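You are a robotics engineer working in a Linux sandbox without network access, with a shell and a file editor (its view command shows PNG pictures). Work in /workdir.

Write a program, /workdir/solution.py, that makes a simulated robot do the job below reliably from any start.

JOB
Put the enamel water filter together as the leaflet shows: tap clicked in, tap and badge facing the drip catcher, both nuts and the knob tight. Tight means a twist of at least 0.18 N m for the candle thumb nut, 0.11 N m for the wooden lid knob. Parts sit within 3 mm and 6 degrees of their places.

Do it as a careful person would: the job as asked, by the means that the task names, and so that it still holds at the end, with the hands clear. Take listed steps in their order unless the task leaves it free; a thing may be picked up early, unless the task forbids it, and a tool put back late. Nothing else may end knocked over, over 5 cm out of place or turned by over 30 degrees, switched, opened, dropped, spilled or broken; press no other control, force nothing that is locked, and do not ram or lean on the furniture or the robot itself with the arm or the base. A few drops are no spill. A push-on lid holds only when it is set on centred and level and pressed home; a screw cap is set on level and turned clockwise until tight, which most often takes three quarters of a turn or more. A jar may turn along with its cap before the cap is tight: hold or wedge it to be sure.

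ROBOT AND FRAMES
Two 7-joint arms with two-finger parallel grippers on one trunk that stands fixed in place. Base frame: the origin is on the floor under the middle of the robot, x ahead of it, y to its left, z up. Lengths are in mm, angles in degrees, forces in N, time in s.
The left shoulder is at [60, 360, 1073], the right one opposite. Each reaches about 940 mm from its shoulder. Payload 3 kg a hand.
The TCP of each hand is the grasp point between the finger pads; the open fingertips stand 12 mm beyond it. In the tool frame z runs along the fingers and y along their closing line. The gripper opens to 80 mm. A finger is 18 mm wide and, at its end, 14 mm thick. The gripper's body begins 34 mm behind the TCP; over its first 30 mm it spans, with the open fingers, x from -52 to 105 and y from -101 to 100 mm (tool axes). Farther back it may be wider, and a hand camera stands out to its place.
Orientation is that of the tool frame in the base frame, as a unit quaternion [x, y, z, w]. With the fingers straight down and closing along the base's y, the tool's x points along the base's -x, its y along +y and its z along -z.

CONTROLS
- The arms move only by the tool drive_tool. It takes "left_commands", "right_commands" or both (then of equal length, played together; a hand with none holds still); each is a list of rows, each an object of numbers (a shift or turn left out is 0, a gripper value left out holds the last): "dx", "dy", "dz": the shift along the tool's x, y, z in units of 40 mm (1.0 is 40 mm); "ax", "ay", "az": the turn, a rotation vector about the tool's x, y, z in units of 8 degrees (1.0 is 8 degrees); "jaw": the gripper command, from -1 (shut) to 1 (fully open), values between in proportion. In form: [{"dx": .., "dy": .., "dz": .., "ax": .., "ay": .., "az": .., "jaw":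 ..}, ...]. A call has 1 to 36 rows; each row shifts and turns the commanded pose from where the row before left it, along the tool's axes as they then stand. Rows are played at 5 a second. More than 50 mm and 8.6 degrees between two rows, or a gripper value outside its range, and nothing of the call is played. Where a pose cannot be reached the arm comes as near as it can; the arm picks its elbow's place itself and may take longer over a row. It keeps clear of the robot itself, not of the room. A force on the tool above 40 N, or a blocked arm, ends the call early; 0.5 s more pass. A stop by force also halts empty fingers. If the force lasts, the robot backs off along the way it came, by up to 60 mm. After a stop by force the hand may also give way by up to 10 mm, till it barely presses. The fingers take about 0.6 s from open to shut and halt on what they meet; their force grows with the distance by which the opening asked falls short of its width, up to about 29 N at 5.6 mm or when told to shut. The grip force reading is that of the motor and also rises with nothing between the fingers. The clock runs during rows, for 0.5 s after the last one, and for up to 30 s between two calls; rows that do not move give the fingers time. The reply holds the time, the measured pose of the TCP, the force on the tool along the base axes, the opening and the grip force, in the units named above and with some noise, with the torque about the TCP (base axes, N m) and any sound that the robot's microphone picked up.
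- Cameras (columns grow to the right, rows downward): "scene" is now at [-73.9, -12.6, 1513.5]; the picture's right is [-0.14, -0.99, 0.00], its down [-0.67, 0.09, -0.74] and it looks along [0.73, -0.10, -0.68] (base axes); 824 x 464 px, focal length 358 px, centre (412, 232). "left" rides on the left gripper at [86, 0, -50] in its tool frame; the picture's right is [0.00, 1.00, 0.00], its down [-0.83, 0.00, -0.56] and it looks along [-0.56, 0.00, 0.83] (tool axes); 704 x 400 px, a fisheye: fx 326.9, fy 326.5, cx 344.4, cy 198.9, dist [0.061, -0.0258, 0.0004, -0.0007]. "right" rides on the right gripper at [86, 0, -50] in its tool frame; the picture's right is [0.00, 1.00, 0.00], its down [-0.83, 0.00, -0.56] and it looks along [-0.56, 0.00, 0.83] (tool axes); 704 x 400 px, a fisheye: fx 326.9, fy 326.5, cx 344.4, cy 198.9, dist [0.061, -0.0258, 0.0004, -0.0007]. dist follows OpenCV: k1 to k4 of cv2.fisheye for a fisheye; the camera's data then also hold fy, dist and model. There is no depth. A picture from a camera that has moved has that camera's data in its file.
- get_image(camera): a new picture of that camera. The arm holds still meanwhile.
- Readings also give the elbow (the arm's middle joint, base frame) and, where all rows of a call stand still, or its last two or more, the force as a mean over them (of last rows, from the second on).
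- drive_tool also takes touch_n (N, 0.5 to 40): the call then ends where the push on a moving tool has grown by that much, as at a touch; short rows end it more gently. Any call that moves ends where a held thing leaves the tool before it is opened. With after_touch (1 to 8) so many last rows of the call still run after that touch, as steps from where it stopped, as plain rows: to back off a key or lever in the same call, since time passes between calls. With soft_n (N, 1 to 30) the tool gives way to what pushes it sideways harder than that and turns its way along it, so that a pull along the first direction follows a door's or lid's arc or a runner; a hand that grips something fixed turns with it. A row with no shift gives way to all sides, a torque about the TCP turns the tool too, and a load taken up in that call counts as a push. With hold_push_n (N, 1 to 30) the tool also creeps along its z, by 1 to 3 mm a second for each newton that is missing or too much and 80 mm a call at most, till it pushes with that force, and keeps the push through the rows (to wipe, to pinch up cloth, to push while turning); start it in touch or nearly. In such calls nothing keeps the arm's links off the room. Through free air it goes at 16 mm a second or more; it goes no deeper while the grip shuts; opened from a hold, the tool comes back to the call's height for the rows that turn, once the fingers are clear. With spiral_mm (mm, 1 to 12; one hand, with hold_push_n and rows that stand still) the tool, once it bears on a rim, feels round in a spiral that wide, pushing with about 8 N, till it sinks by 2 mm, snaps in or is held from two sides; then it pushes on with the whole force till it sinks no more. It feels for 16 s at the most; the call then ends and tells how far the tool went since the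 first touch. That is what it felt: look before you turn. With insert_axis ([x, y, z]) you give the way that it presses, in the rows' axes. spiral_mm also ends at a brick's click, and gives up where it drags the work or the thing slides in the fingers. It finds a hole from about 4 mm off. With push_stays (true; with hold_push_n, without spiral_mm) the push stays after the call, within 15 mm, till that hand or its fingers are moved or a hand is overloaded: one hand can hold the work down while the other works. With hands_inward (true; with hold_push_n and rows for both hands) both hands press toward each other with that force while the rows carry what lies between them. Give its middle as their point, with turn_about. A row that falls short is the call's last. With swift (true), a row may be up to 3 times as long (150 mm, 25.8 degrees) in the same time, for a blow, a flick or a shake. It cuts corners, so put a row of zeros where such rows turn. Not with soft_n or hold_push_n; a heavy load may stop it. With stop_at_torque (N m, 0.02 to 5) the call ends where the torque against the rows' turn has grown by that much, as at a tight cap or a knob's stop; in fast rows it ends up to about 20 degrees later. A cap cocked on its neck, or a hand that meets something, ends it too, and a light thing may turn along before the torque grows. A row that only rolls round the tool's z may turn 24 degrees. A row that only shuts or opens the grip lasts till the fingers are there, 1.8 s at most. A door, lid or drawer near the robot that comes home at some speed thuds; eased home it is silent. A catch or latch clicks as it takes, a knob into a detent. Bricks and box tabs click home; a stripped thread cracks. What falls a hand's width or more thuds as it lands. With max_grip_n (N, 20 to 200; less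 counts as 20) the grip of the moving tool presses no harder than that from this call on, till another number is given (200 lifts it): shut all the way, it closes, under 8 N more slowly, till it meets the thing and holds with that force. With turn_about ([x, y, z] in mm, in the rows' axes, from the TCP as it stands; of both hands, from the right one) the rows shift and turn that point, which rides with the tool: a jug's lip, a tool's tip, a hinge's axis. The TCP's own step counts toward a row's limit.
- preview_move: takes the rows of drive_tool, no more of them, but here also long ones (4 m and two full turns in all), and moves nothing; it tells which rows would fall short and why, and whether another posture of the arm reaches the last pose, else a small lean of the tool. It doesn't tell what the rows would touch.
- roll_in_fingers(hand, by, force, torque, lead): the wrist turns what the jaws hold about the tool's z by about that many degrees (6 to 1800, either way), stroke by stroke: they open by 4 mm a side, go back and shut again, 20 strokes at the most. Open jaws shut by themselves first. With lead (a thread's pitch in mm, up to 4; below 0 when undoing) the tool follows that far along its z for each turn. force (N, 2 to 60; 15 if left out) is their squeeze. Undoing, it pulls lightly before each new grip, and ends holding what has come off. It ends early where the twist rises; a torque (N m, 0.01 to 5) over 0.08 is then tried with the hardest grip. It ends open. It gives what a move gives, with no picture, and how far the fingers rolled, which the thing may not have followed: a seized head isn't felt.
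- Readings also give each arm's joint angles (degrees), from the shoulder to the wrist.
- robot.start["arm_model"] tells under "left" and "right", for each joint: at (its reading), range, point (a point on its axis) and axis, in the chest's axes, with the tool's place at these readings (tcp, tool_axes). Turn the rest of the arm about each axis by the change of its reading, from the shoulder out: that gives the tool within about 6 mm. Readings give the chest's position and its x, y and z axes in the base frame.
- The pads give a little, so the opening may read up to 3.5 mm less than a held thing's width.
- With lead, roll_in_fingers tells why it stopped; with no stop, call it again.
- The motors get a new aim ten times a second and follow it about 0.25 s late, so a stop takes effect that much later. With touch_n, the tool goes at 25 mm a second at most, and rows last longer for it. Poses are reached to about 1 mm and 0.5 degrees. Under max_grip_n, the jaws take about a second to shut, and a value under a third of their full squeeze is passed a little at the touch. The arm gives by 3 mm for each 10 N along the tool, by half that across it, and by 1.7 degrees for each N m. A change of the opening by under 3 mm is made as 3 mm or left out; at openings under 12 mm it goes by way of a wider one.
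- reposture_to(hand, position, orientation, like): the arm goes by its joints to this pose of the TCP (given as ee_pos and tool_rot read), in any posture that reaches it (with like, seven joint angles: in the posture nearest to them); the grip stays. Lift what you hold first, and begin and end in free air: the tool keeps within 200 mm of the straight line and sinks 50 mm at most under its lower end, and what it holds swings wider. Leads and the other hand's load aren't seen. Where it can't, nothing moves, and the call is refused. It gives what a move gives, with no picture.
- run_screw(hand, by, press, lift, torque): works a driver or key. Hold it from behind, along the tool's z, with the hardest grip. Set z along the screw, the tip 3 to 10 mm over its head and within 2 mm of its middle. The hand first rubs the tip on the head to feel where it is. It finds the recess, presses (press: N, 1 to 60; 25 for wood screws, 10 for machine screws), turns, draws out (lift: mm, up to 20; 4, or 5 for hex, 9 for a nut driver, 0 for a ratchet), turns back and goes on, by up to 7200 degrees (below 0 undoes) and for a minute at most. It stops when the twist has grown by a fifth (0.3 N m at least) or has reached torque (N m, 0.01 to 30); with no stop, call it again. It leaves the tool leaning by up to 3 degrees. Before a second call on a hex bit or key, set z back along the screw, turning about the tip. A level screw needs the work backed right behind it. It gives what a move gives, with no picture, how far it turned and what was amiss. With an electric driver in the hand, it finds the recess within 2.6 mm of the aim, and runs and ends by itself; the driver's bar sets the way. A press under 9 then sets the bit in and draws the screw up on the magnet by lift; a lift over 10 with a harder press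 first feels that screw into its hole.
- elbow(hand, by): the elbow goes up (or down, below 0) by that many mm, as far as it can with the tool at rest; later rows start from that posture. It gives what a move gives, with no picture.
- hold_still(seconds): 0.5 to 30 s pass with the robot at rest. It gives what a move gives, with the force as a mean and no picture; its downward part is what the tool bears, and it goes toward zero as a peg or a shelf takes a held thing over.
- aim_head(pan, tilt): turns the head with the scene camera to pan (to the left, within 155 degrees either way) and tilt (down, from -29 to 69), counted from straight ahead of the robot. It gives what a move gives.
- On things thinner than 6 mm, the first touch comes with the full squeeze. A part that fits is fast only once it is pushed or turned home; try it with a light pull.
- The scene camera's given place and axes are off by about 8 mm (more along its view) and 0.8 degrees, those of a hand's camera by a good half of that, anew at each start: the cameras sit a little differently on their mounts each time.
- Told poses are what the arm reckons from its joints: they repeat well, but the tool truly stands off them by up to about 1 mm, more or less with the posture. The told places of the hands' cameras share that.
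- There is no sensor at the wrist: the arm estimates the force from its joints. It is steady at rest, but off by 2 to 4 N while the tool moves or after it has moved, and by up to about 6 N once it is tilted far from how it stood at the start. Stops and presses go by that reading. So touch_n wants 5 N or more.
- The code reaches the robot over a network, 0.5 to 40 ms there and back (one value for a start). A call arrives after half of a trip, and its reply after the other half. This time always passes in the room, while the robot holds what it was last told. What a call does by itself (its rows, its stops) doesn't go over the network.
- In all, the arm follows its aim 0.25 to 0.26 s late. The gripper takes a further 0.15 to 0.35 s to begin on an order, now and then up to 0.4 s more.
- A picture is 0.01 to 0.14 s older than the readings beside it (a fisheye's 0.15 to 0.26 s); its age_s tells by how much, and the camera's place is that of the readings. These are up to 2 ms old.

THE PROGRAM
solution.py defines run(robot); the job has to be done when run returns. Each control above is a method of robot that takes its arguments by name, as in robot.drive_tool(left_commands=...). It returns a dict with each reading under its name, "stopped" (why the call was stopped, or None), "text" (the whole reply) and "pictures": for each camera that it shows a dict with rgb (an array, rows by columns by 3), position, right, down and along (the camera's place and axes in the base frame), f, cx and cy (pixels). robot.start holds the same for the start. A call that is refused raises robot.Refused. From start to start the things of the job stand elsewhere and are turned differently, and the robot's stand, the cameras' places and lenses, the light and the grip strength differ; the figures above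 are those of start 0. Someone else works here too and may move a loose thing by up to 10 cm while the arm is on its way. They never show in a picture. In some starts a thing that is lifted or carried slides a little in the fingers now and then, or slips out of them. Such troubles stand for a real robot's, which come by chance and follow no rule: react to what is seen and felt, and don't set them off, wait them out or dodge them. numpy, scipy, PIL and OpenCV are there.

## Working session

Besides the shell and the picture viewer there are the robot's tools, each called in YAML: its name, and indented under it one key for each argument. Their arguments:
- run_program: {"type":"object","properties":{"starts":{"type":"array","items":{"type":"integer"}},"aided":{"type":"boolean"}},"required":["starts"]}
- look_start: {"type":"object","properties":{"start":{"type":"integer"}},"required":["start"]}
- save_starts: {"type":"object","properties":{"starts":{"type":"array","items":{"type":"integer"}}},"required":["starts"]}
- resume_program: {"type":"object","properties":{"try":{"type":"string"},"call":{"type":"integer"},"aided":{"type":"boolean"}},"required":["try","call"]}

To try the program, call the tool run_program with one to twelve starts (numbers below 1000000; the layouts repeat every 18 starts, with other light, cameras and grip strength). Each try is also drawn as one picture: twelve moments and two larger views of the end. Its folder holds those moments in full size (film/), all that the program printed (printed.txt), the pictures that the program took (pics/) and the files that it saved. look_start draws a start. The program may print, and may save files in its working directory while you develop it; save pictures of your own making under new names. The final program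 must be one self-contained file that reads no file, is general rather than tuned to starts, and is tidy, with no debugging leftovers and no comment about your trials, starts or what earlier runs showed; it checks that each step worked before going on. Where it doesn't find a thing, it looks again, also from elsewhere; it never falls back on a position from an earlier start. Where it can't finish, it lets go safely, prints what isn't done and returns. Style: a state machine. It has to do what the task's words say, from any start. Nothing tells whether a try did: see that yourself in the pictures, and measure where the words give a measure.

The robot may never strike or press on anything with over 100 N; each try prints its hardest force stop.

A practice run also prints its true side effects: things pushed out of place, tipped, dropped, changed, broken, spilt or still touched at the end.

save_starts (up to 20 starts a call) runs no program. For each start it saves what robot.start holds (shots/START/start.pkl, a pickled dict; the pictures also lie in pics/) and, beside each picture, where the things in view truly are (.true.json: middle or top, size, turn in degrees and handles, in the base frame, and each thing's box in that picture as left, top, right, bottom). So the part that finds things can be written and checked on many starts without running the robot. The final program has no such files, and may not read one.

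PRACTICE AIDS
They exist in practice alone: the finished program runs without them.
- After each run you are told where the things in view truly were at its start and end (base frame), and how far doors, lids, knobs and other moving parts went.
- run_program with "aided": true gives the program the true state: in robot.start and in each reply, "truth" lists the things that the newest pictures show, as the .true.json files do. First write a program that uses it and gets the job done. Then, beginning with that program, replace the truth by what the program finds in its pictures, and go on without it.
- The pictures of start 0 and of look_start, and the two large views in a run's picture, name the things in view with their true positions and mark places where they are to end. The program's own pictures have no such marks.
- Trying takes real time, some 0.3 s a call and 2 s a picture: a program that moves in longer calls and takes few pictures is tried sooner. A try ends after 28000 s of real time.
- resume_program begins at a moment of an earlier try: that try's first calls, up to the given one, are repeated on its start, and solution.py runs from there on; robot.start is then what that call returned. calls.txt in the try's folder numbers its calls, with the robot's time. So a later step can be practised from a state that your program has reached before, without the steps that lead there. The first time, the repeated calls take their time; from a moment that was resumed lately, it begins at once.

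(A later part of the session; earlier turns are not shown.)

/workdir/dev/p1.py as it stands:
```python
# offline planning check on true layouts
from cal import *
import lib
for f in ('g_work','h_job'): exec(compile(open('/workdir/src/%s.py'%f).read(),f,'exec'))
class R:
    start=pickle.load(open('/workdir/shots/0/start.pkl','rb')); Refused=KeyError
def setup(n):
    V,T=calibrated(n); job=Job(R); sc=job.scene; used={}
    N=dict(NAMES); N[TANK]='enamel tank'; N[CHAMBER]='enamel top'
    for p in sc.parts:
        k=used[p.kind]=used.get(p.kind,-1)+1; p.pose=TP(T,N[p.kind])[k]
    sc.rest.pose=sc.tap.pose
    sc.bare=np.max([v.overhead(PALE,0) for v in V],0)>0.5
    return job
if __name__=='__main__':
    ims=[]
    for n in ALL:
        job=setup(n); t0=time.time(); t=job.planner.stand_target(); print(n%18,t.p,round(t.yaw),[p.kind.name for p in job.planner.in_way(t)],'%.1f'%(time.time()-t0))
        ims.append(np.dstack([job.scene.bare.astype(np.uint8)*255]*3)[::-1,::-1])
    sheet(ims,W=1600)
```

```bash
cd /workdir; cat src/c_parts.py
```

```text
# ---------------------------------------------------------------- the parts

DOWN = np.diag([-1.0, 1.0, -1.0])
RIM_RADIUS, POT_HEIGHT, ROD_OFFSET, ROD_TOP = 83.6, 120.0, 39.0, 108.0
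SEAT, FRAME = np.array([42.8, 0, 66.0]), np.array([-102.7, 0, 14.0])
STEM_HEIGHT, SOCKET_MOUTH = 34.2, 104.4
POT_WALL = (0 * Z, 83.0, 116.0)
HUNG = (1, 1, 3, 3, 2, 1)
LAID = Pose([-36, 0, 21], turn(Y, 90))


def hand(p, yaw, lean=(0, 0, 0)):
    """A tool pose with the fingers down, then swung by |lean| degrees toward lean.

    At yaw 0 the fingers close along the base's y and the camera looks along its x.
    """
    return Pose(p, turn(np.cross(lean, Z)) @ turn(Z, yaw) @ DOWN)


def hand_angles(pose):
    """The yaw and lean of hand() for a tool pose."""
    fingers = pose.R[:, 2]
    lean = unit(at_height(fingers, 0)) * np.degrees(np.arctan2(flat(fingers), -fingers[2]))
    return azimuth((turn(np.cross(Z, lean)) @ pose.R @ DOWN)[:, 0]), lean


def pinch(p, yaw, lean=0.0):
    """A tool pose whose fingers close along a level line."""
    return hand(p, yaw, lean * heading(yaw))


def outside(*excess):
    """Signed distance to a solid, from the excess over each of its bounds."""
    excess = np.stack(excess)
    return np.linalg.norm(np.maximum(excess, 0), axis=0) + np.minimum(excess.max(0), 0)


class Drum:
    """An upright cylinder or tube."""

    def __init__(self, radius, low, high, bore=-1e3, x=0.0, y=0.0):
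        self.radius, self.low, self.high, self.bore, self.centre = radius, low, high, bore, [x, y, 0]

    def distance(self, points):
        r, z = np.linalg.norm((points - self.centre)[:, :2], axis=1), points[:, 2]
        return outside(np.maximum(r - self.radius, self.bore - r), np.maximum(self.low - z, z - self.high))

    def cloud(self):
        ring = heading(np.linspace(0, 360, 8 + int(self.radius / 4), endpoint=False)) * self.radius
        heights = np.linspace(self.low, self.high, 2 + int((self.high - self.low) / 40))
        core = Z * heights.mean() + X * max(self.bore + self.radius, 0) / 2
        return np.vstack([ring + Z * z for z in heights] + [core]) + self.centre


class Block:
    def __init__(self, low, high):
        self.low, self.high = np.array(low, float), np.array(high, float)

    def distance(self, points):
        return outside(*np.maximum(self.low - points, points - self.high).T)

    def cloud(self):
        spans = [np.linspace(a, b, 2 + int((b - a) / 30)) for a, b in zip(self.low, self.high)]
        return np.array([*itertools.product(*spans), (self.low + self.high) / 2])


def annulus(inner, outer, centre=0.0):
    return lambda x, y: (np.hypot(x - centre, y) >= inner) & (np.hypot(x - centre, y) <= outer)


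def oblong(half_x, half_y, hole=(0, 0), centre=0.0):
    return lambda x, y: ((np.abs(x - centre) <= half_x) & (np.abs(y) <= half_y)
                         & ((np.abs(x - centre) >= hole[0]) | (np.abs(y) >= hole[1])))


class Kind:
    """What all parts of one kind share. Its frame has the origin under the part's middle.

    patches (colour, height, weight, region) tell how it looks from afar, at each of yaws; shape
    holds its edges and solids its bulk. grips are tool poses on it and width is what the jaws read
    there. mark holds the edges that tell its yaw on the stand, held those that show from a grip, and seat
    those by which the next part is aimed. play is how far it may slide and swing in the fingers.
    """

    def __init__(self, name, shape, solids, patches=(), yaws=(0,), grips=(), width=0.0,
                 mark=None, held=None, seat=None, play=(0.6, 0.3, 3, 1, 1, 0.3)):
        self.name, self.shape, self.solids, self.patches = name, shape, solids, patches
        self.yaws, self.grips, self.width = yaws, grips, width
        self.mark, self.held, self.seat, self.play = mark, held or shape, seat or shape, play
        self.cloud = np.vstack([solid.cloud() for solid in solids])
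        self.radius, self.height = np.linalg.norm(self.cloud[:, :2], axis=1).max(), self.cloud[:, 2].max()
        self.round = len(yaws) == 1
        self.spread = SLIDE if self.round else SLIDE_TURN
        self.gape = min(width + 26, 70)

    def distance(self, pose, points):
        local = pose.inverse()(points)
        return np.min([solid.distance(local) for solid in self.solids], 0)


def round_grips(height, leans):
    return [pinch(Z * max(height, 13.5 + abs(lean) / 12), yaw, lean)
            for yaw in range(0, 360, 15) for lean in leans]


def puck_kind(name, radius, height, hole, colour, width, grip_height):
    """A small round part. Held, it may stand out against its own colour, so any edge counts then."""
    def outline(channel, count):
        shape = Shape((0 * Z, radius - 1.5, height - 1))
        shape.rim(radius, height, 1, channel, 1.3).rim(radius, 0, -1, channel, 1.3)
        return shape.ring(hole, height, -1, channel, count=count) if hole else shape

    patches = [(colour, height, 1, annulus(hole + 2, radius - 2)), (colour, height / 2, -1, annulus(25, 31))]
    return Kind(name, outline(colour, 12), [Drum(radius, 0, height)], patches, width=width, held=outline(ANY, 20),
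                play=(0.4, 0.3, 3, 0, 0, 0), grips=round_grips(grip_height, (0, 20, -20, -35, -50)))


def candle_kind():
    shape = Shape((0 * Z, 21, 69)).rim(22.75, 72, 1, BLUE, 1).rim(22.75, 66, -1, BLUE, 1).rim(22.75, 0, -1, BLUE, 1)
    seat = Shape(*shape.cups).rim(22.75, 72, 1, BLUE, 1, 96).rod(Z * 73, Z * 83, 3.9, ANY, step=1)
    patches = [(BLUE, 72, 1, annulus(12, 21)), (BLUE, 69, -1, annulus(29, 35))]
    return Kind("filter candle", shape.ring(4.75, 72, -1, BLUE, count=12), [Drum(22.75, 0, 72)], patches,
                grips=round_grips(68, (0, 20, -20, 35, -35, -50)), width=42.7, seat=seat)


def fallen_candle_kind():
    """A candle that lies on its side, with its upper end toward x."""
    out = heading(np.arange(0, 360, 10))
    edges = Shape().rim(22.75, 72, 1, BLUE, 1).rim(22.75, 0, -1, BLUE, 1).rod(Z * 9, Z * 63, 21.7, LIGHT)
    edges.loop(out * 22.5 + Z * 66, out, BLUE).loop(out[::-1] * 22.5 + Z * 6, out[::-1], BLUE)
    patches = [(BLUE, 32, 1.5, oblong(39, 18, (28, 30))), (BLUE, 32, -1.5, oblong(20, 20))]
    grips = [pinch([x, 0, 21], yaw, lean) for x in (22, -22) for yaw in (0, 180) for lean in (0, 30, -40, -48, -56)]
    return Kind("fallen candle", Shape().join(edges, LAID), [Block([-36, -22, 0], [36, 22, 43])], patches,
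                range(0, 180, 10), grips, 42.7)


def pot_kind(name, foot, mark, extras, tips=Shape()):
    wall = (Z * (foot + 1), 84.3, 114 - foot)
    shape = Shape(wall).ring(83.65, 118.15, 1, DARK, 1.87, 60).ring(83.65, 118.15, -1, DARK, 1.87, 60)
    held = Shape(POT_WALL).join(shape).rod(Z * 20, Z * 85, 84.7, TEAL, step=8).rim(84.5, foot, -1, TEAL, count=150)
    patches = [(DARK, 118, 1.3, annulus(81.5, 85.8)), (DARK, 118, -1, annulus(66, 76))]
    grips = [pinch(heading(side) * RIM_RADIUS + Z * height, side + way, lean)
             for side in range(0, 360, 15) for way in (90, -90)
             for lean, height in ((0, 100), (15, 102), (-15, 102), (30, 109), (-30, 109))]
    solids = [Drum(85.5, 0, POT_HEIGHT, 80), Drum(50, 0, 14)] + extras
    return Kind(name, shape, solids, patches, grips=grips, width=3.8, mark=mark, held=held.join(tips),
                seat=Shape(wall).join(shape).join(tips), play=HUNG)


def tank_kind():
    socket = Shape().ring(12.9, SOCKET_MOUTH, 1, ANY, count=24).ring(8.8, SOCKET_MOUTH, -1, ANY, count=24)
    socket.rod(Z * 89, Z * 103, 12.9, ANY, step=2)
    mark = Shape(POT_WALL).join(socket, Pose(Z * STEM_HEIGHT, turn(Y, -90)))
    return pot_kind("tank", 1.8, mark, [Block([-SOCKET_MOUTH, -13, 21], [-85, 13, 47])])


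def badge_shape():
    around = np.radians(np.arange(0, 360, 9))
    out = heading(180 + 15.8 * np.cos(around))
    return Shape(POT_WALL).loop(out * 85.4 + np.outer(67.7 + 11.3 * np.sin(around), Z), out, PALE)


def chamber_kind():
    rods = Shape()
    for y in (ROD_OFFSET, -ROD_OFFSET):
        rods.rod([0, y, 60], [0, y, ROD_TOP - 1], 3.9, ANY, step=4)
    solids = [Drum(4, 0, ROD_TOP, y=y) for y in (ROD_OFFSET, -ROD_OFFSET)]
    return pot_kind("top chamber", 11, badge_shape().join(rods), solids, rods)


def lid_kind():
    shape = Shape((Z * 9, 84, 3)).ring(85.2, 10, 1, TEAL, count=90)
    patches = [(TEAL, 14, 1.1, annulus(30, 80)), (TEAL, 10, -1, annulus(95, 105))]
    solids = [Drum(87, 0, 14), Drum(55, 0, 23), Drum(12, 0, 39), Drum(4, 0, 51)]
    return Kind("lid", shape, solids, patches, width=23.5, play=HUNG,
                grips=round_grips(40, (0, 10, 20, -10, -20, -30, -45)))


def stand_kind():
    shape = Shape((at_height(SEAT, 55), 95, 16))
    shape.box([-142.5, -100.3, 0], [142.5, 100.3, 14.5], WOOD, 5, step=8, skip=[(0, 1)])
    seat = Shape().rim(97.2, 73.8, 1, WOOD, 1.4, 64).ring(90.5, 73.8, -1, LIGHT, count=48)
    shape.join(seat, Pose(at_height(SEAT, 0)))
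    solids = [Block([-142.5, -100, 0], [142.5, 100, 14]), Drum(97.3, 54, 74, 87, x=SEAT[0]),
              Drum(88, 14, 66, x=SEAT[0])]
    for side in (1, -1):
        y, (front, back) = side * 46.8, FRAME[0] + np.array([-26.5, 26.5])
        shape.mark([front, y, 20.5], [back, y, 20.5], Z, -side * Y, LIGHT, step=6)
        for x, inward in ((front, X), (back, -X)):
            shape.mark([x, y, 20.5], [x, side * 15, 20.5], Z, inward, LIGHT, step=6)
    patches = [(WOOD, 14, 0.5, oblong(138, 96)), (WOOD, 72, 0.6, annulus(0, 93, SEAT[0])),
               (WOOD, 7, -1.2, oblong(82, 124, (66, 108), -85))]
    grips = [pinch([-114, 0, 27.5], yaw) for yaw in (0, 180)]
    return Kind("stand", shape, solids, patches, range(-40, 41, 8), grips, 26)


def catcher_kind():
    shape = Shape(*[(Y * y + Z, 23, 20) for y in (-21, 0, 21)])
    shape.box([-24.8, -44.8, 0], [24.8, 44.8, 21.8], DARK, 2.8)
    corners = np.array([[21, 41, 22], [-21, 41, 22], [-21, -41, 22], [21, -41, 22]])
    for a, b, outward in zip(corners, np.roll(corners, -1, 0), (Y, -X, -Y, X)):
        shape.mark(a, b, Z, outward, LIGHT, step=5)
    patches = [(DARK, 11, 1.2, oblong(28, 48)), (DARK, 11, -1.2, oblong(46, 66, (37, 57)))]
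    grips = [pinch([0, y, 25], yaw, lean) for y in (30, 0, -30) for yaw in (90, -90) for lean in (0, 20, -20, -35)]
    return Kind("drip catcher", shape, [Block([-25, -45, 0], [25, 45, 22])], patches, range(0, 180, 15),
                grips=grips, width=49.2)


def tap_kind():
    """The tap's origin lies where the table is under it as it lies on its rest, stem along x."""
    stem = Shape().rod(Z * 13, Z * 26, 6.8, ANY, step=2).rim(6.8, 27.7, 1, ANY, 2, count=16)
    shape = Shape(([-20.5, 0, 45], 5.5, 29), ([-19.5, 0, 26], 9.5, 17), ([0, 0, 26], 9.5, 17))
    shape.box([-30, -11.3, 25], [11.3, 11.3, 44.4], ANY, 1.5, step=3, skip=[(2, 0)])
    shape.mark([-30, -8, 28], [-30, 8, 28], -X, -Z, ANY, step=2)
    shape.box([-24.5, -5.7, 49], [-16.4, 5.7, 75.1], DARK, 3.2, step=1.5, skip=[(2, 0)])
    shape.join(stem, Pose(Z * STEM_HEIGHT, turn(Y, 90)))
    flanks = Shape()
    for side in (1, -1):
        flanks.mark([-29, side * 11.3, 43], [-2, side * 11.3, 43], Z, side * Y, OFF_WOOD, step=1)
    patches = [(WOOD, 10, 1.0, oblong(24, 22, centre=-9)), (WOOD, 10, -1, annulus(50, 58, -9)),
               (DARK, 66, 0.5, annulus(0, 5, -20.5))]
    solids = [Block([-30, -12, 9], [11, 12, 45]), Block([-25, -6, 45], [-16, 6, 75]),
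              Block([11, -7, 27], [28, 7, 41])]
    return Kind("tap", shape, solids, patches, range(0, 360, 15), width=23.8, mark=flanks,
                grips=[pinch([-13, 0, 43.5], 0, lean) for lean in (20, 25, 30)])


def open_pads():
    """The edges of the black finger pads, in the frame of a fully open hand."""
    shape = Shape()
    for side in (np.array([1, 1, 1]), np.array([1, -1, 1])):
        for a, b, face, outward in (([8.7, 49.5, -4.1], [8.7, 49.4, 7.9], X, Y),
                                    ([-7.3, 48.55, -5.65], [6.7, 48.55, -5.65], -Z, Y),
                                    ([8.7, 42, 9.45], [8.7, 48, 9.45], X, Z),
                                    ([-9.3, 42, -5.5], [-9.3, 47, -5.5], -Z, -X)):
            shape.mark(side * a, side * b, face, side * outward, DARK, step=2)
    return shape


PADS, BADGE = open_pads(), badge_shape()
STAND, CATCHER, TANK, TAP = stand_kind(), catcher_kind(), tank_kind(), tap_kind()
CHAMBER, CANDLE, FALLEN_CANDLE, LID = chamber_kind(), candle_kind(), fallen_candle_kind(), lid_kind()
SEAL = puck_kind("candle seal", 16, 10, 4.5, RED, 28.6, 13.5)
NUT = puck_kind("thumb nut", 15, 14, 4.15, BLUE, 28.7, 16)
KNOB = puck_kind("lid knob", 15.8, 22, 0, WOOD, 31, 17)
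POTS = (TANK, CHAMBER)
MARK_SPOTS = {TANK: [[-x, y, STEM_HEIGHT + 12] for x in range(90, 103, 3) for y in (-6, 0, 6)],
              CHAMBER: [[-85, y, z] for y in range(-10, 11, 5) for z in (63, 68, 73)]}
REST = Kind("tap rest", Shape(), [Block([-33, -22, 0], [15, 22, 24])])


class Part:
    """One part: where it is, where it last stood on the table, and its place on the part that takes it.

    Once it is placed, it follows that part.
    """

    def __init__(self, kind, base=None, place=None):
        self.kind, self.base, self.place = kind, base, place
        self.placed, self._pose, self.source = False, None, None

    @property
    def pose(self):
        return self.base.pose @ self._pose if self.placed else self._pose

    @pose.setter
    def pose(self, pose):
        self._pose = self.base.pose.inverse() @ pose if self.placed else pose

    def set(self, pose, placed):
        self.placed = placed
        self.pose = pose

    def land(self):
        """Takes it that the part has come straight down: into its place if it was over that."""
        floor = self.goal.p[2] if flat(self.goal.p - self.pose.p) < 15 else TABLE
        self.set(Pose.level(at_height(self.pose.p, floor), self.pose.yaw), False)

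    def stands_on(self, other):
        return self.placed and (self.base is other or self.base.stands_on(other))

    @property
    def on_table(self):
        return self.pose.p[2] < TABLE + 3

    @property
    def goal(self):
        return self.base.pose @ self.place

    def distance(self, points):
        return self.kind.distance(self.pose, points)

    def gap(self, kind, pose):
        """The least distance to a part of that kind at that pose."""
        apart = flat(pose.p - self.pose.p) - kind.radius - self.kind.radius
        if apart > 80:
            return apart
        return min(self.distance(pose(kind.cloud)).min(), kind.distance(pose, self.pose(self.kind.cloud)).min())


def pair_off(twins):
    """Two parts of a kind, left place first. If both lie loose, the left one gets that place."""
    left, right = twins
    if all(part.on_table for part in twins) and left.pose.p[1] < right.pose.p[1]:
        left.pose, right.pose = right.pose, left.pose
    return twins
```

```bash
cd /workdir; cat src/a_geom.py src/b_view.py
```

```text
"""Puts the enamel water filter together, in the order of its leaflet."""
import collections
import contextlib
import functools
import itertools

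import cv2
import numpy as np
from scipy import ndimage
from scipy.spatial.transform import Rotation

X, Y, Z = np.eye(3)
TABLE = 730.0


class Setback(Exception):
    """A step did not work out; its text says what was seen or felt."""


class Slip(Setback):
    """The fingers have lost what they held."""


# ---------------------------------------------------------------- geometry

def unit(v):
    v = np.asarray(v, float)
    return v / np.maximum(np.linalg.norm(v, axis=-1, keepdims=True), 1e-12)


def dot(a, b):
    return np.sum(a * b, axis=-1)


def turn(axis, degrees=1.0):
    return Rotation.from_rotvec(np.asarray(axis, float) * degrees, degrees=True).as_matrix()


def wrap(degrees):
    return (degrees + 180.0) % 360.0 - 180.0


def heading(degrees):
    a = np.radians(degrees)
    return np.stack([np.cos(a), np.sin(a), np.zeros_like(a)], axis=-1)


def azimuth(v):
    return np.degrees(np.arctan2(v[1], v[0]))


def flat(v):
    """Length of v's horizontal part."""
    return float(np.hypot(v[0], v[1]))


def at_height(p, z):
    return np.array([p[0], p[1], z], float)


class Pose:
    """A rigid frame: place p and rotation R."""

    def __init__(self, p, R=None):
        self.p = np.array(p, float)
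        self.R = np.eye(3) if R is None else np.array(R, float)

    @classmethod
    def level(cls, p, yaw=0.0):
        return cls(p, turn(Z, yaw))

    def __matmul__(self, other):
        return Pose(self(other.p), self.R @ other.R)

    def __call__(self, points):
        return np.asarray(points, float) @ self.R.T + self.p

    def inverse(self):
        return Pose(-self.R.T @ self.p, self.R.T)

    def shifted(self, shift):
        return Pose(self.p + shift, self.R)

    def nudged(self, step, frame=None):
        """Shifted by step[:3] and turned by step[3:] in a frame (by default a level one at p)."""
        frame = frame or Pose(self.p)
        return frame @ Pose(step[:3], turn(step[3:])) @ frame.inverse() @ self

    def distance_to(self, other):
        return float(np.linalg.norm(self.p - other.p))

    def angle_to(self, other):
        return np.degrees(Rotation.from_matrix(self.R.T @ other.R).magnitude())

    @property
    def yaw(self):
        return azimuth(self.R[:, 0])

    @property
    def tilt(self):
        return np.degrees(np.arccos(np.clip(self.R[2, 2], -1, 1)))


# ---------------------------------------------------------------- pictures

CAMERA_ON_TOOL = np.array([86.0, 0.0, -50.0])
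CELL = 3.0
GRID = np.stack(np.meshgrid(np.arange(470, 1050, CELL), np.arange(-780, 780, CELL), TABLE, indexing="ij"), -1)[:, :, 0]
DARK, LIGHT, RED, BLUE, TEAL, WOOD, OFF_WOOD, PALE, ANY = range(9)
CHANNELS = np.array([[-.33, -.33, -.33], [.33, .33, .33], [1, -.5, -.5], [-.7, -.3, 1],
                     [-1, .6, .4], [1, 0, -1], [-1, 0, 1], [1, 0, 0], [0, 0, 0]], np.float32)
HUES = {RED: (2, 15, 0.45), WOOD: (25, 14, 0.3), BLUE: (225, 22, 0.35), TEAL: (178, 22, 0.18)}


class Lens:
    """What has been learnt about one hand camera: its mount and its colour cast."""

    def __init__(self):
        self.mount = np.zeros(6)
        self.gains = np.ones(3, np.float32)


class View:
    """One picture of a hand camera, with the tool's pose and opening at that moment."""

    def __init__(self, picture, lens, tool, opening):
        self.rgb = np.asarray(picture["rgb"], np.float32)
        self.lens, self.tool, self.opening = lens, tool, opening
        u, _, vt = np.linalg.svd(np.array([picture[k] for k in ("right", "down", "along")], float))
        self.seat = Pose(CAMERA_ON_TOOL, tool.R.T @ (u @ vt).T)
        self.focal = np.array([picture["f"], picture.get("fy", picture["f"])], float)
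        self.centre = np.array([picture["cx"], picture["cy"]], float)
        self.dist = np.array(picture["dist"], float)
        self.size = np.array(self.rgb.shape[1::-1])

    def masks(self):
        """How much each pixel looks like each colour, from 0 to 1; the fingers look like none."""
        hsv = cv2.cvtColor(cv2.GaussianBlur(self.rgb * self.lens.gains, (0, 0), 0.8), cv2.COLOR_RGB2HSV)
        hue, saturation, value = cv2.split(hsv)
        masks = {colour: np.clip((width - np.abs(wrap(hue - middle))) / 4, 0, 1) * (value > 25)
                 * np.clip((saturation - least) / 0.1, 0, 1)
                 for colour, (middle, width, least) in HUES.items()}
        around = cv2.morphologyEx(value, cv2.MORPH_CLOSE, np.ones((25, 25), np.uint8))
        dark = np.clip((0.82 - value / (around + 1)) / 0.25, 0, 1) * (saturation < 0.45)
        masks[DARK] = cv2.morphologyEx(dark, cv2.MORPH_CLOSE, np.ones((7, 7), np.uint8))
        masks[PALE] = (cv2.blur(saturation, (5, 5)) < 0.085) & (value > 40)
        coarse = np.stack(np.meshgrid(*[np.arange(1.5, side, 4) for side in self.size]), -1)
        seen = cv2.resize(self.sees(self.pose.p + 500 * self.rays(coarse)).astype(np.uint8), self.size)
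        return {colour: (mask * seen).astype(np.float32) for colour, mask in masks.items()}

    def overhead(self, colour, height):
        """A colour's mask as seen from straight above, on a level plane over the table."""
        return self.sample(self.masks[colour], self.project(GRID + Z * height))

    def share(self, colour, points):
        """The share of the points that look like a colour."""
        return self.sample(self.masks[colour], self.project(points)).mean()

    def balance(self):
        """Sets the lens's gains so that the table comes out grey."""
        patch = np.stack(np.meshgrid(np.arange(560, 950, 8), np.arange(-400, 600, 8), TABLE), -1)[:, :, 0]
        colours = self.sample(self.rgb, self.project(patch))[self.sees(patch)]
        table = np.median(colours[np.ptp(colours, axis=1) < 0.25 * colours.max(1)], 0)
        self.lens.gains = (table.mean() / table).astype(np.float32)

    @property
    def pose(self):
        return self.tool @ self.seat @ Pose(self.lens.mount[:3], turn(self.lens.mount[3:]))

    def _stretch(self, angle):
        k, a = self.dist, angle * angle
        return 1 + a * (k[0] + a * (k[1] + a * (k[2] + a * k[3])))

    def project(self, points):
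        q = self.pose.inverse()(points)
        r = np.maximum(np.hypot(q[..., 0], q[..., 1]), 1e-9)
        angle = np.minimum(np.arctan2(r, q[..., 2]), 1.5)
        return self.centre + self.focal * q[..., :2] * (angle * self._stretch(angle) / r)[..., None]

    def rays(self, pixels):
        xy = (np.asarray(pixels, float) - self.centre) / self.focal
        r = angle = np.linalg.norm(xy, axis=-1)
        for _ in range(8):
            angle = r / self._stretch(angle)
        local = np.concatenate([unit(xy) * np.sin(angle)[..., None], np.cos(angle)[..., None]], -1)
        return local @ self.pose.R.T

    def on_plane(self, pixels, z):
        rays, eye = self.rays(pixels), self.pose.p
        return eye + rays * ((z - eye[2]) / np.minimum(rays[..., 2], -1e-3))[..., None]

    def sample(self, image, pixels):
        grid = np.asarray(pixels, np.float32)
        rows = grid.reshape(-1, grid.shape[-2], 2)
        out = cv2.remap(image, rows, None, cv2.INTER_LINEAR, borderMode=cv2.BORDER_REPLICATE)
        return out.reshape(grid.shape[:-1] + image.shape[2:])

    def sees(self, points, screens=()):
        """Which points are in the picture, behind no finger and no cup (foot, radius, height)."""
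        points = np.asarray(points, float)
        pixels, eye = self.project(points), self.pose.p
        seen = np.all((pixels > 3) & (pixels < self.size - 4), -1)
        seen &= np.linalg.norm((pixels - self.centre) / self.focal, axis=-1) < 1.08
        to_tool = self.tool.inverse()
        start, span = to_tool(eye), (points - eye) @ self.tool.R
        span = np.where(np.abs(span) < 1e-9, 1e-9, span)
        half = self.opening / 2
        for side in (1, -1):
            for low, high in (([-10.5, half - 1.5, -9], [10.5, half + 17, 13.5]),
                              ([-13, half + 3, -36], [13, half + 30, -5]), ([-20, 0, -90], [20, 103, -33])):
                ends = (np.array([low, high]) * [1, side, 1] - start) / span[..., None, :]
                enter, leave = ends.min(-2).max(-1), ends.max(-2).min(-1)
                seen &= ~((enter < leave) & (enter < 1) & (leave > 0))
        span = points - eye
        rise = np.where(np.abs(span[..., 2]) < 1e-9, 1e-9, span[..., 2])
        for foot, radius, height in screens:
            off = eye - foot
            a, b = dot(span[..., :2], span[..., :2]) + 1e-9, span[..., :2] @ off[:2]
            root = b * b - a * (off[:2] @ off[:2] - radius ** 2)
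            near, far = ((-b + s * np.sqrt(np.maximum(root, 0))) / a for s in (-1, 1))
            floor = -off[2] / rise
            hidden = (near < floor) & (floor < far) & (0 < floor) & (floor < 0.99)
            for share in (near, far):
                hidden |= (np.abs(off[2] + share * rise - height / 2) < height / 2) & (0 < share) & (share < 0.99)
            seen &= ~(hidden & (root > 0))
        return seen


# ---------------------------------------------------------------- edge models

class Shape:
    """The edges of a part in its own frame.

    An outline lies between two faces and counts where just one of them shows. A mark
    lies on one face. The named colour channel is higher inside the edge than outside.
    cups (foot, radius, height) are the part's upright round walls, which hide what is behind them.
    """

    def __init__(self, *cups):
        self.rows, self.cups = np.zeros((0, 15)), cups

    def screens(self, pose):
        return [(pose(foot), radius, height) for foot, radius, height in self.cups]

    def _add(self, points, tangents, first, second, fillet, channel, outline):
        vectors = np.broadcast_arrays(points, unit(tangents), first, second)
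        numbers = np.tile([fillet, channel, outline], (len(points), 1))
        self.rows = np.vstack([self.rows, np.hstack(vectors + (numbers,))])
        return self

    @staticmethod
    def _circle(radius, z, count):
        out = heading(np.arange(count) * 360.0 / count)
        return out * radius + Z * z, np.cross(Z, out), out

    def rim(self, radius, z, up, channel, fillet=0.0, count=48):
        """Outline of a cylinder's upper (up=1) or lower (up=-1) end."""
        points, tangents, out = self._circle(radius - fillet, z - up * fillet, count)
        return self._add(points, tangents, up * Z, out, fillet, channel, True)

    def ring(self, radius, z, outward, channel, fillet=0.0, count=48):
        """A circle seen from above; its outside is outward (1) or inward (-1)."""
        points, tangents, out = self._circle(radius, z, count)
        return self._add(points, tangents, Z, outward * out, fillet, channel, False)

    @staticmethod
    def _line(a, b, step):
        a, b = np.array(a, float), np.array(b, float)
        count = max(2, round(np.linalg.norm(b - a) / step))
        return a + np.outer((np.arange(count) + 0.5) / count, b - a), b - a

    def rod(self, a, b, radius, channel, step=3.0):
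        """Both flanks of a round bar."""
        points, tangent = self._line(a, b, step)
        for side in (1, -1):
            self._add(points, side * tangent, 0 * Z, 0 * Z, radius, channel, False)
        return self

    def mark(self, a, b, face, outward, channel, step=3.0):
        return self._add(*self._line(a, b, step), face, outward, 0.0, channel, False)

    def loop(self, points, faces, channel):
        """A closed mark through points that run anticlockwise as seen from the faces' side."""
        tangents = np.roll(points, -1, 0) - np.roll(points, 1, 0)
        return self._add(points, tangents, faces, unit(np.cross(tangents, faces)), 0.0, channel, False)

    def box(self, low, high, channel, fillet=0.0, step=4.0, skip=()):
        """Outline of a box, without the edges of the faces in skip, given as (axis, side)."""
        ends = np.array([np.add(low, fillet), np.subtract(high, fillet)])
        for along, sides in itertools.product(range(3), itertools.product((0, 1), repeat=2)):
            faces = list(zip([k for k in range(3) if k != along], sides))
            if any(face in skip for face in faces):
                continue
            a, b = ends.copy()
            for axis, side in faces:
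                a[axis] = b[axis] = ends[side, axis]
            normals = [np.eye(3)[axis] * (2 * side - 1) for axis, side in faces]
            self._add(*self._line(a, b, step), *normals, fillet, channel, True)
        return self

    def join(self, other, pose=Pose([0, 0, 0])):
        rows = other.rows.copy()
        rows[:, :12] = (rows[:, :12].reshape(-1, 3) @ pose.R.T).reshape(-1, 12)
        rows[:, :3] += pose.p
        self.rows = np.vstack([self.rows, rows])
        return self

    def contour(self, eye):
        """Points, outward normals and channels of the edges as seen from eye (own frame)."""
        points, tangents, first, second = (self.rows[:, k:k + 3] for k in (0, 3, 6, 9))
        fillet, channel, outline = self.rows[:, 12], self.rows[:, 13], self.rows[:, 14] > 0
        sight = unit(eye - points)
        a, b = dot(first, sight), dot(second, sight)
        shown = np.where(outline, a * b < 0, (a > 0.12) | ~first.any(1))
        normals = unit(np.cross(tangents, sight))
        hint = np.where(outline[:, None], first + second, second)
        normals *= np.where(dot(normals, hint) < 0, -1, 1)[:, None]
        across = np.cross(tangents, normals)
        lean = fillet / np.maximum(np.abs(dot(across, eye - points)), fillet + 1e-6)
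        across *= np.sign(dot(across, sight))[:, None]
        touch = normals * np.sqrt(1 - lean ** 2)[:, None] + across * lean[:, None]
        points = points + touch * fillet[:, None]
        return points[shown], normals[shown], channel[shown].astype(int)


class Match:
    """The edges of a shape found in one view, each within reach pixels of its model point.

    Where the shape is nearer than the fingers, pixels count as they would at the fingers.
    """

    def __init__(self, shape, pose, view, reach, screens=()):
        points, normals, channel = shape.contour(pose.inverse()(view.pose.p))
        if pose is not view.tool:
            seen = view.sees(pose(points), [*screens, *shape.screens(pose)])
            points, normals, channel = points[seen], normals[seen], channel[seen]
        self.view, self.expected = view, len(points)
        self.points, self.pixels, self.normals = np.zeros((0, 3)), np.zeros((0, 2)), np.zeros((0, 2))
        if not self.expected:
            return
        pixels = view.project(pose(points))
        along = np.cross(normals @ pose.R.T, unit(pose(points) - view.pose.p))
        tangent = unit(view.project(pose(points) + 0.1 * along) - pixels)
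        outward = tangent[:, ::-1] * [1, -1]
        outward *= np.sign(dot(outward, view.project(pose(points + 0.1 * normals)) - pixels))[:, None]
        outward *= np.maximum(100 / np.linalg.norm(pose(points) - view.pose.p, axis=1), 1)[:, None]
        steps = np.arange(-reach - 2.0, reach + 2.1, 0.5)
        line = pixels[:, None] + steps[None, :, None] * outward[:, None]
        strips = [view.sample(view.rgb, line + s * tangent[:, None]) for s in (-1, 0, 1)]
        colours = np.mean(strips, 0) * view.lens.gains
        fall = -2 * ndimage.gaussian_filter1d(colours, 1.4, axis=1, order=1, mode="nearest")
        strength = np.where((channel == ANY)[:, None], np.linalg.norm(fall, axis=2) / 1.7,
                            dot(fall, CHANNELS[channel][:, None]))
        score = strength * np.exp(-0.5 * (steps / (reach + 1.0)) ** 2)
        peaks = (strength >= np.roll(strength, 1, 1)) & (strength >= np.roll(strength, -1, 1))
        score[~peaks | (np.abs(steps) > reach)] = 0
        best, each = np.clip(score.argmax(1), 1, len(steps) - 2), np.arange(len(points))
        before, peak, after = (strength[each, best + k] for k in (-1, 0, 1))
        offset = steps[best] + 0.25 * (before - after) / np.minimum(before - 2 * peak + after, -1e-6)
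        found = (score.max(1) > 0) & (peak > 1.5 + 0.012 * colours.mean((1, 2)))
        self.points, self.normals = points[found], (outward / dot(outward, outward)[:, None])[found]
        self.pixels = (pixels + offset[:, None] * outward)[found]

    def errors(self, pose):
        return dot(self.view.project(pose(self.points)) - self.pixels, self.normals)

    def slopes(self, pose, about):
        """How the errors change as the shape is nudged: shifted, and turned about a point."""
        points = pose(self.points)
        pixels = self.view.project(points[:, None] + 0.01 * np.vstack([np.zeros(3), np.eye(3)]))
        shift = dot(pixels[:, 1:] - pixels[:, :1], self.normals[:, None]) / 0.01
        return np.hstack([shift, np.radians(np.cross(points - about, shift))])


class Fit:
    """A fitted pose; support is the share of the expected edge points that lie on an edge."""

    def __init__(self, pose, matches):
        self.pose = pose
        self.expected = sum(m.expected for m in matches)
        self.hits = sum(int(np.sum(np.abs(m.errors(pose)) < 1.2)) for m in matches)
        self.support = self.hits / max(self.expected, 1)
        self.merit = self.hits - 0.5 * self.expected

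    @property
    def good(self):
        return self.support > 0.6 and self.hits >= 12


def robust_step(slopes, errors, scale, values, spread):
    """One Gauss-Newton step that makes little of errors beyond scale."""
    weighted = slopes / (1 + (errors / scale) ** 2)[:, None]
    prior = 1 / np.asarray(spread, float) ** 2
    return -np.linalg.solve(weighted.T @ slopes + np.diag(prior), weighted.T @ errors + prior * values)


SLIDE = (50, 50, 0, 0, 0, 0)
SLIDE_TURN = (50, 50, 0, 0, 0, 50)


def fit(shape, pose, views, spread=SLIDE, reaches=(10, 5, 2.5, 2), screens=(), frame=None):
    """Moves pose until the shape's edges lie on those of the views.

    spread tells how far each shift (mm) and turn (degrees) in frame is likely to go; 0 holds it.
    """
    frame = frame or Pose(pose.p)
    free, step, matches = np.flatnonzero(spread), np.zeros(6), []
    for reach in reaches:
        matches = [Match(shape, pose.nudged(step, frame), view, reach, screens) for view in views]
        if sum(len(m.points) for m in matches) < 6:
            break
        for scale in (reach, reach / 2, reach / 4):
            moved = pose.nudged(step, frame)
            slopes = np.vstack([m.slopes(moved, frame(step[:3])) for m in matches])
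            slopes = (slopes.reshape(-1, 3) @ frame.R).reshape(-1, 6)[:, free]
            errors = np.concatenate([m.errors(moved) for m in matches])
            step[free] += robust_step(slopes, errors, scale, step[free], np.array(spread)[free])
    return Fit(pose.nudged(step, frame), matches)
```

```bash
cd /workdir; ls runs | wc -l; ls runs | sed 's/_.*//' | sort | uniq -c | tail -22 | tr '\n' ' '; echo; cat runs/0[4-6]*/printed.txt | grep -a "no longer in the fingers" | sed 's/.*: //' | sort | uniq -c; cat dev/debug.py; cat dev/dry.py; cat dev/routes.py
```

```text
163
      6 042       1 043       6 044       4 045       1 046       6 047       6 048       1 049       1 050       8 051       1 052       1 053       8 054       1 055       8 056      12 057       1 058       1 059       1 060      12 061       1 062      12 063 
      1 the candle seal is no longer in the fingers
      2 the drip catcher is no longer in the fingers
      5 the filter candle is no longer in the fingers
      8 the lid is no longer in the fingers
      4 the lid knob is no longer in the fingers
      4 the tank is no longer in the fingers


# ======== debugging aids (development only)
import time as _time
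np.set_printoptions(suppress=True, precision=1, linewidth=200)
_NAMES={STAND:'oak filter stand',CATCHER:'drip catcher',TANK:'enamel tank',CHAMBER:'enamel top',TAP:'push-in tap',CANDLE:'filter candle',FALLEN_CANDLE:'filter candle',LID:'enamel lid',SEAL:'candle seal',NUT:'candle thumb nut',KNOB:'wooden lid knob'}
_S={'truth':[],'calls':0,'t':0,'pic':0}
class _Robot:
    def __init__(s,r): s.r=r; s.start=r.start; s.Refused=r.Refused
    def __getattr__(s,n):
        def f(**k):
            _S['calls']+=1
            rep=getattr(s.r,n)(**k)
            if 'time' in rep: _S['t']=rep['time']
            if n=='get_image': _S['truth']=rep.get('truth',[]); _S['pic']=_S['calls']
            for l in rep['text'].splitlines():
                if l.startswith('heard'): _log('   ',l)
            if rep.get('stopped') and 'as much as was asked' not in rep['stopped'] and 'torque' not in rep['stopped']: _log('    STOP',rep['stopped'][:110])
            return rep
        return f
import builtins as _bi
def _log(*a):
    with open('log.txt','a') as f: _bi.print('%4d %4.0f'%(_S['calls'],_S['t']),*a,file=f)
def print(*a): _log('!!',*a); _bi.print(_S['calls'],' '.join(map(str,a))[:110])
def _true(kind,pose):
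    c=[t for t in _S['truth'] if t['name'].startswith(_NAMES.get(kind,'??'))]
    if not c: return ''
    mid=pose(Z*(42 if kind is TAP else kind.height/2))
    t=min(c,key=lambda t:np.linalg.norm(mid-t['centre']))
    return 'err %s'%(mid-t['centre'])+('' if kind.round and not kind.mark else ' yaw %.1f'%wrap(pose.yaw-t['yaw']-90))+(' tilt %s'%t['tilt'] if t['tilt'] and kind is not TAP else '')
def _hand(p): y,l=hand_angles(p); return '%s yaw %.0f lean %.0f'%(p.p.round(),y,np.linalg.norm(l))
def _wrap(cls,name,after=None,before=None):
    f=getattr(cls,name)
    def g(self,*a,**k):
        if before: before(self,*a,**k)
        r=f(self,*a,**k)
        if after: after(r,self,*a,**k)
        return r
    g.__name__=name; setattr(cls,name,g)
_last=[None]
for _n in 'take_stock stand_up place_stand place_catcher place_tank fit_tap place_chamber place_seals place_candles fit_nuts square_up place_lid fit_knob finish recover'.split():
    def _b(self,_n=_n):
        if _last[0]!=_n: _log('==',_n)
        _last[0]=_n
    _wrap(Job,_n,before=_b)
_quiet=[0]
_wrap(Scene,'notice',before=lambda *a:_quiet.__setitem__(0,1),after=lambda *a:_quiet.__setitem__(0,0))
_wrap(Scene,'sight_on_base',before=lambda *a:_quiet.append(_quiet[0]) or _quiet.__setitem__(0,1),after=lambda r,s,part,v:(_quiet.__setitem__(0,_quiet.pop()),_log('    see',part.kind.name,'%d/%d'%(r.hits,r.expected),r.pose.p,'tilt %.1f'%r.pose.tilt,_true(part.kind,r.pose))))
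_wrap(Scene,'take_stock',before=lambda *a:_quiet.__setitem__(0,1),after=lambda r,s,v:(_quiet.__setitem__(0,0),_log('  stock missing',[p.kind.name for p in r])))
_wrap(Scene,'sight',after=lambda r,s,part,views,*a,**k:_quiet[0] or _log('    see',part.kind.name,'%d/%d'%(r.hits,r.expected),r.pose.p,'tilt %.1f'%r.pose.tilt if r.pose.tilt>.05 else '',_true(part.kind,r.pose)))
_wrap(Scene,'search',after=lambda r,s,part,views,*a:len(views)>1 or _log('    search',part.kind.name,r,part.pose.p,_true(part.kind,part.pose)))
_wrap(Scene,'find_yaw',after=lambda r,s,part,views:_log('    yaw',part.kind.name,r,'%.1f'%part.pose.yaw,_true(part.kind,part.pose)))
_wrap(Scene,'follow_turn',after=lambda r,s,pot,part,sh,views:_log('    turn',pot.kind.name,r,'%.1f'%pot.pose.yaw,(lambda f:'%d/%d'%(f.hits,f.expected))(fit(sh,part.pose,views,(1,1,1.5,0,0,0),(3,2),s.screens(part))),_true(pot.kind,pot.pose)))
_wrap(Job,'aim_tap',after=lambda r,s,arm:_log('   aim',r.p,'socket',(r@arm.hold@s.scene.tap.place.inverse()).p-s.scene.tank.pose.p,_true(TANK,s.scene.tank.pose),_true(TAP,arm.load.pose)))
_wrap(Planner,'transfer',after=lambda r,s,part,*a,**k:_log('  plan',part.kind.name,*(('%.1f'%r.cost,r.arm.side,_hand(part.pose@r.grip),'->',_hand(r.goal@r.grip)) if r else ('NONE',))))
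_wrap(Planner,'route',after=lambda r,s,arm,t:arm.load and _log('   route',' '.join('%d,%d,%d'%tuple(p.p) for p in [arm.aim]+(r or []))))
_wrap(Planner,'stand_target',after=lambda r,s:_log('  target',r.p,round(r.yaw),[p.kind.name for p in s.in_way(r)]))
_wrap(Worker,'lower',after=lambda r,s,arm,*a:_log('   lowered to %.1f above'%r,arm.pose.p,'F',arm.force,'open',arm.opening))
def _held(r,s,arm,v):
    k=arm.load.kind; g=min(k.grips,key=lambda g:g.distance_to(arm.hold.inverse())+g.angle_to(arm.hold.inverse())); d=arm.hold@g; f=fit(k.held,arm.load.pose,[v],(.01,0,0,0,0,0),(2,),s.scene.screens(arm.load))
    _log('    hold',k.name,r,'%d/%d'%(f.hits,f.expected),d.p,Rotation.from_matrix(d.R).as_rotvec(degrees=True),_true(k,arm.load.pose))
_wrap(Worker,'check_hold',after=_held)
_wrap(Job,'confirm',after=lambda r,s,part,*a:_log('   confirm',part.kind.name,r))
_wrap(Job,'push_home',after=lambda r,s,arm,*a:_log('   pushed',r,arm.pose.p,arm.force))
def _pots():
    return ' '.join('%s %d'%(t['name'][-4:],t['yaw']+90) for t in _S['truth'] if t['centre'][2]>800 and t['name'][:6]=='enamel' or t['centre'][2]>1000)
_wrap(Job,'stroke',after=lambda r,s,arm,part,d,P:(r>.12 and arm.look(),_log('   stroke %d P%d -> %d twist %.2f'%(d,P,s.turned[part],r),arm.pose.p[2],_pots() if r>.12 else '')))
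_wrap(Arm,'press',after=lambda r,s,rows,*a,**k:len(rows)==5 and _log('   pressed',k,s.pose.p,s.force))
_wrap(Job,'square_up',after=lambda r,s:_log('   facing %.1f %.1f'%(s.facing(s.scene.tank),s.facing(s.scene.chamber)),_pots()))
import pickle as _pk
def _keep(r,s):
    with open('views.pkl','ab') as f: _pk.dump(dict(call=_S['calls'],side=s.side,p=s.pose.p,R=s.pose.R,opening=s.opening,joints=s.joints,mount=s.lens.mount,gains=s.lens.gains,truth=_S['truth']),f)
_wrap(Arm,'look',after=_keep)
def _restore(job):
    sc=job.scene; used={}; sc.calibrated=True
    for arm in job.arms:
        m,g=_SNAP['lens'][arm.side]; arm.lens.mount,arm.lens.gains=np.array(m),np.array(g,np.float32)
        if arm.side==_SNAP['busy']: job.busy=arm
    def true(p):
        L=[v for n,v in _SNAP['T'].items() if n.startswith(_NAMES[p.kind])][0]; L=sorted(L,key=lambda t:t[0][2])
        k=used[p.kind]=used.get(p.kind,-1)+1; c,y=L[min(k,len(L)-1)]
        return Pose.level(np.array(c)-Z*(42 if p.kind is TAP else p.kind.height/2),y+90)
    names=dict(catcher=sc.catcher,tank=sc.tank,tap=sc.tap,chamber=sc.chamber,s0=sc.seals[0],s1=sc.seals[1],c0=sc.candles[0],c1=sc.candles[1],n0=sc.nuts[0],n1=sc.nuts[1],lid=sc.lid,knob=sc.knob)
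    sc.stand.pose=true(sc.stand); job.target=sc.stand.pose; P=_SNAP['placed']
    if P and P[0].startswith('-'): P=list(names)[:list(names).index(P[0][1:])+1]
    for n,p in names.items():
        if n in P:
            p.set(Pose.level(at_height(true(p).p,p.goal.p[2]),[v for k,v in _SNAP['T'].items() if k.startswith(_NAMES[p.kind])][0][0][1]+90) if n in('tank','chamber','lid') else p.goal,True)
            if p.kind in (NUT,KNOB): job.tight.add(p)
        else: p.pose=true(p); p.pose=Pose(at_height(p.pose.p,TABLE),p.pose.R)
    c,y=_SNAP['T']['tap rest'][0]; sc.rest.pose=Pose.level(at_height(c,TABLE),y+90)@Pose([8,0,0])
    sc.bare=(GRID[...,0]>535)&(GRID[...,1]>-520)
def run(robot):
    r=_Robot(robot)
    if '_SNAP' in globals(): r.start=robot.hold_still(seconds=0.5)
    job=Job(r)
    try:
        if '_SNAP' in globals():
            _restore(job); first=[job.take_stock]; job.take_stock=lambda:(job.__dict__.pop('take_stock'),job.place_stand)[1]
        experiment(job) if 'experiment' in globals() else job.run()
    finally: _log('end; cpu %.0f s'%_time.process_time())
# offline dry run of the planning with ideal motion and sight; optional random mover
from p1 import *
import random,time,traceback
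class FakeFit:
    good=True; support=1; hits=expected=50; merit=25
    def __init__(s,p): s.pose=p
class FakeView:
    share=lambda *a:0
_P=sys.modules['p1'].Planner; _old=_P.route
def _route(s,arm,t):
    r=_old(s,arm,t)
    if not r: sys.modules['p1'].print('NOROUTE',arm.side,arm.aim.p.round(),np.round(hand_angles(arm.aim)[0]),hand_angles(arm.aim)[1].round(),'->',t.p.round(),np.round(hand_angles(t)[0]),hand_angles(t)[1].round(),arm.load and arm.load.kind.name)
    return r
_P.route=_route
def dry(n,seed,verbose=False):
    job=setup(n); sc=job.scene; rng=np.random.default_rng(seed*100+n); log=[]
    victims=set() if seed==0 else set(rng.choice([p for p in sc.parts if p.kind is not TAP],3,replace=False))
    for arm in job.arms:
        def move(*t,arm=arm,**k): arm.aim=arm.pose=t[-1]; arm.stopped=None; return True
        def jaws(o,arm=arm): arm.opening=66 if o==80 and arm.way_out else max(o,4)
        arm.move=move; arm.jaws=jaws; arm.grips=lambda k:True; arm.rest=arm.unwind=lambda:None; arm.look=lambda:FakeView
        arm.press=lambda *a,**k:True; arm.aim=arm.pose=arm.home
    job.busy=job.arms[0]
    sc.notice=lambda *a:None; sc.follow=sc.find_yaw=sc.follow_turn=lambda *a:True; sc.sight=lambda p,*a,**k:FakeFit(p.pose)
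    sc.take_stock=lambda v:[]; job.survey=lambda s:[]
    job.check_hold=lambda *a:True; job.screw_down=lambda *a:None
    def lower(arm,t,b): job.go(arm,t); return 0
    job.lower=lower; job.push_home=lambda arm,t,a:(job.go(arm,t),True)[1]; job.aim_tap=lambda arm:sc.tap.goal@arm.hold.inverse()
    job.engage=lambda arm,part,place:job.go(arm,part.base.pose@place@arm.hold.inverse())
    def seals():
        for s in pair_off(sc.seals):
            if not s.placed: job.thread_on(s,(83,91))
        return job.place_candles
    seals.__name__='place_seals'; job.place_seals=seals
    def locate(part,arm):
        if part in victims and not part.placed and part.source is None and not (part is sc.stand and job.target and part.pose.distance_to(job.target)<12):
            victims.discard(part)
            for _ in range(200):
                p=Pose.level(part.pose.p+heading(rng.uniform(0,360))*rng.uniform(30,100),part.pose.yaw+rng.uniform(-15,15))
                c=p(part.kind.cloud)
                if c[:,0].min()>530 and c[:,0].max()<990 and abs(c[:,1]).max()<640 and all(o.gap(part.kind,p)>8 for o in sc.known(part)):
                    log.append('mover %s %s->%s'%(part.kind.name,part.pose.p[:2].round(),p.p[:2].round())); part.pose=p; break
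    job.locate=locate
    old=job.relay
    def relay(part,*a):
        r=old(part,*a); log.append('relay %s %s'%(part.kind.name,part.pose.p[:2].round() if r else 'FAILED')); return r
    job.relay=relay
    sys.modules['p1'].print=lambda *a:log.append(' '.join(map(str,a)))
    t0=time.time()
    try: job.run()
    except Exception: log.append(traceback.format_exc())
    del sys.modules['p1'].print
    ok=log[-1].startswith('The water')
    print(n%18,seed,'OK ' if ok else 'BAD',sc.stand.pose.p[1].round(),'%.0fs'%(time.time()-t0),'; '.join(log[:-1] if ok else log)[:600],flush=True)
    return job
if __name__=='__main__':
    seeds=[int(s) for s in sys.argv[1].split(',')]; L=[n for n in ALL if len(sys.argv)<3 or str(n%18) in sys.argv[2].split(',')]
    for seed in seeds:
        for n in L: dry(n,seed)
from dry import *
import dry as D
P=sys.modules['p1'].Planner; old=P.route
def route(s,arm,t):
    t0=time.time(); w=old(s,arm,t)
    if arm.load and w:
        base=arm.aim.p[2]-arm.load.pose.p[2]+TABLE
        print('  ',arm.load.kind.name[-6:],' '.join('%d,%d,%d'%(p.p[0],p.p[1],p.p[2]-base) for p in [arm.aim]+w),'%.1fs'%(time.time()-t0))
    return w
P.route=route
for n in ALL:
    if str(n%18) in sys.argv[1].split(','): dry(n,0)
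```

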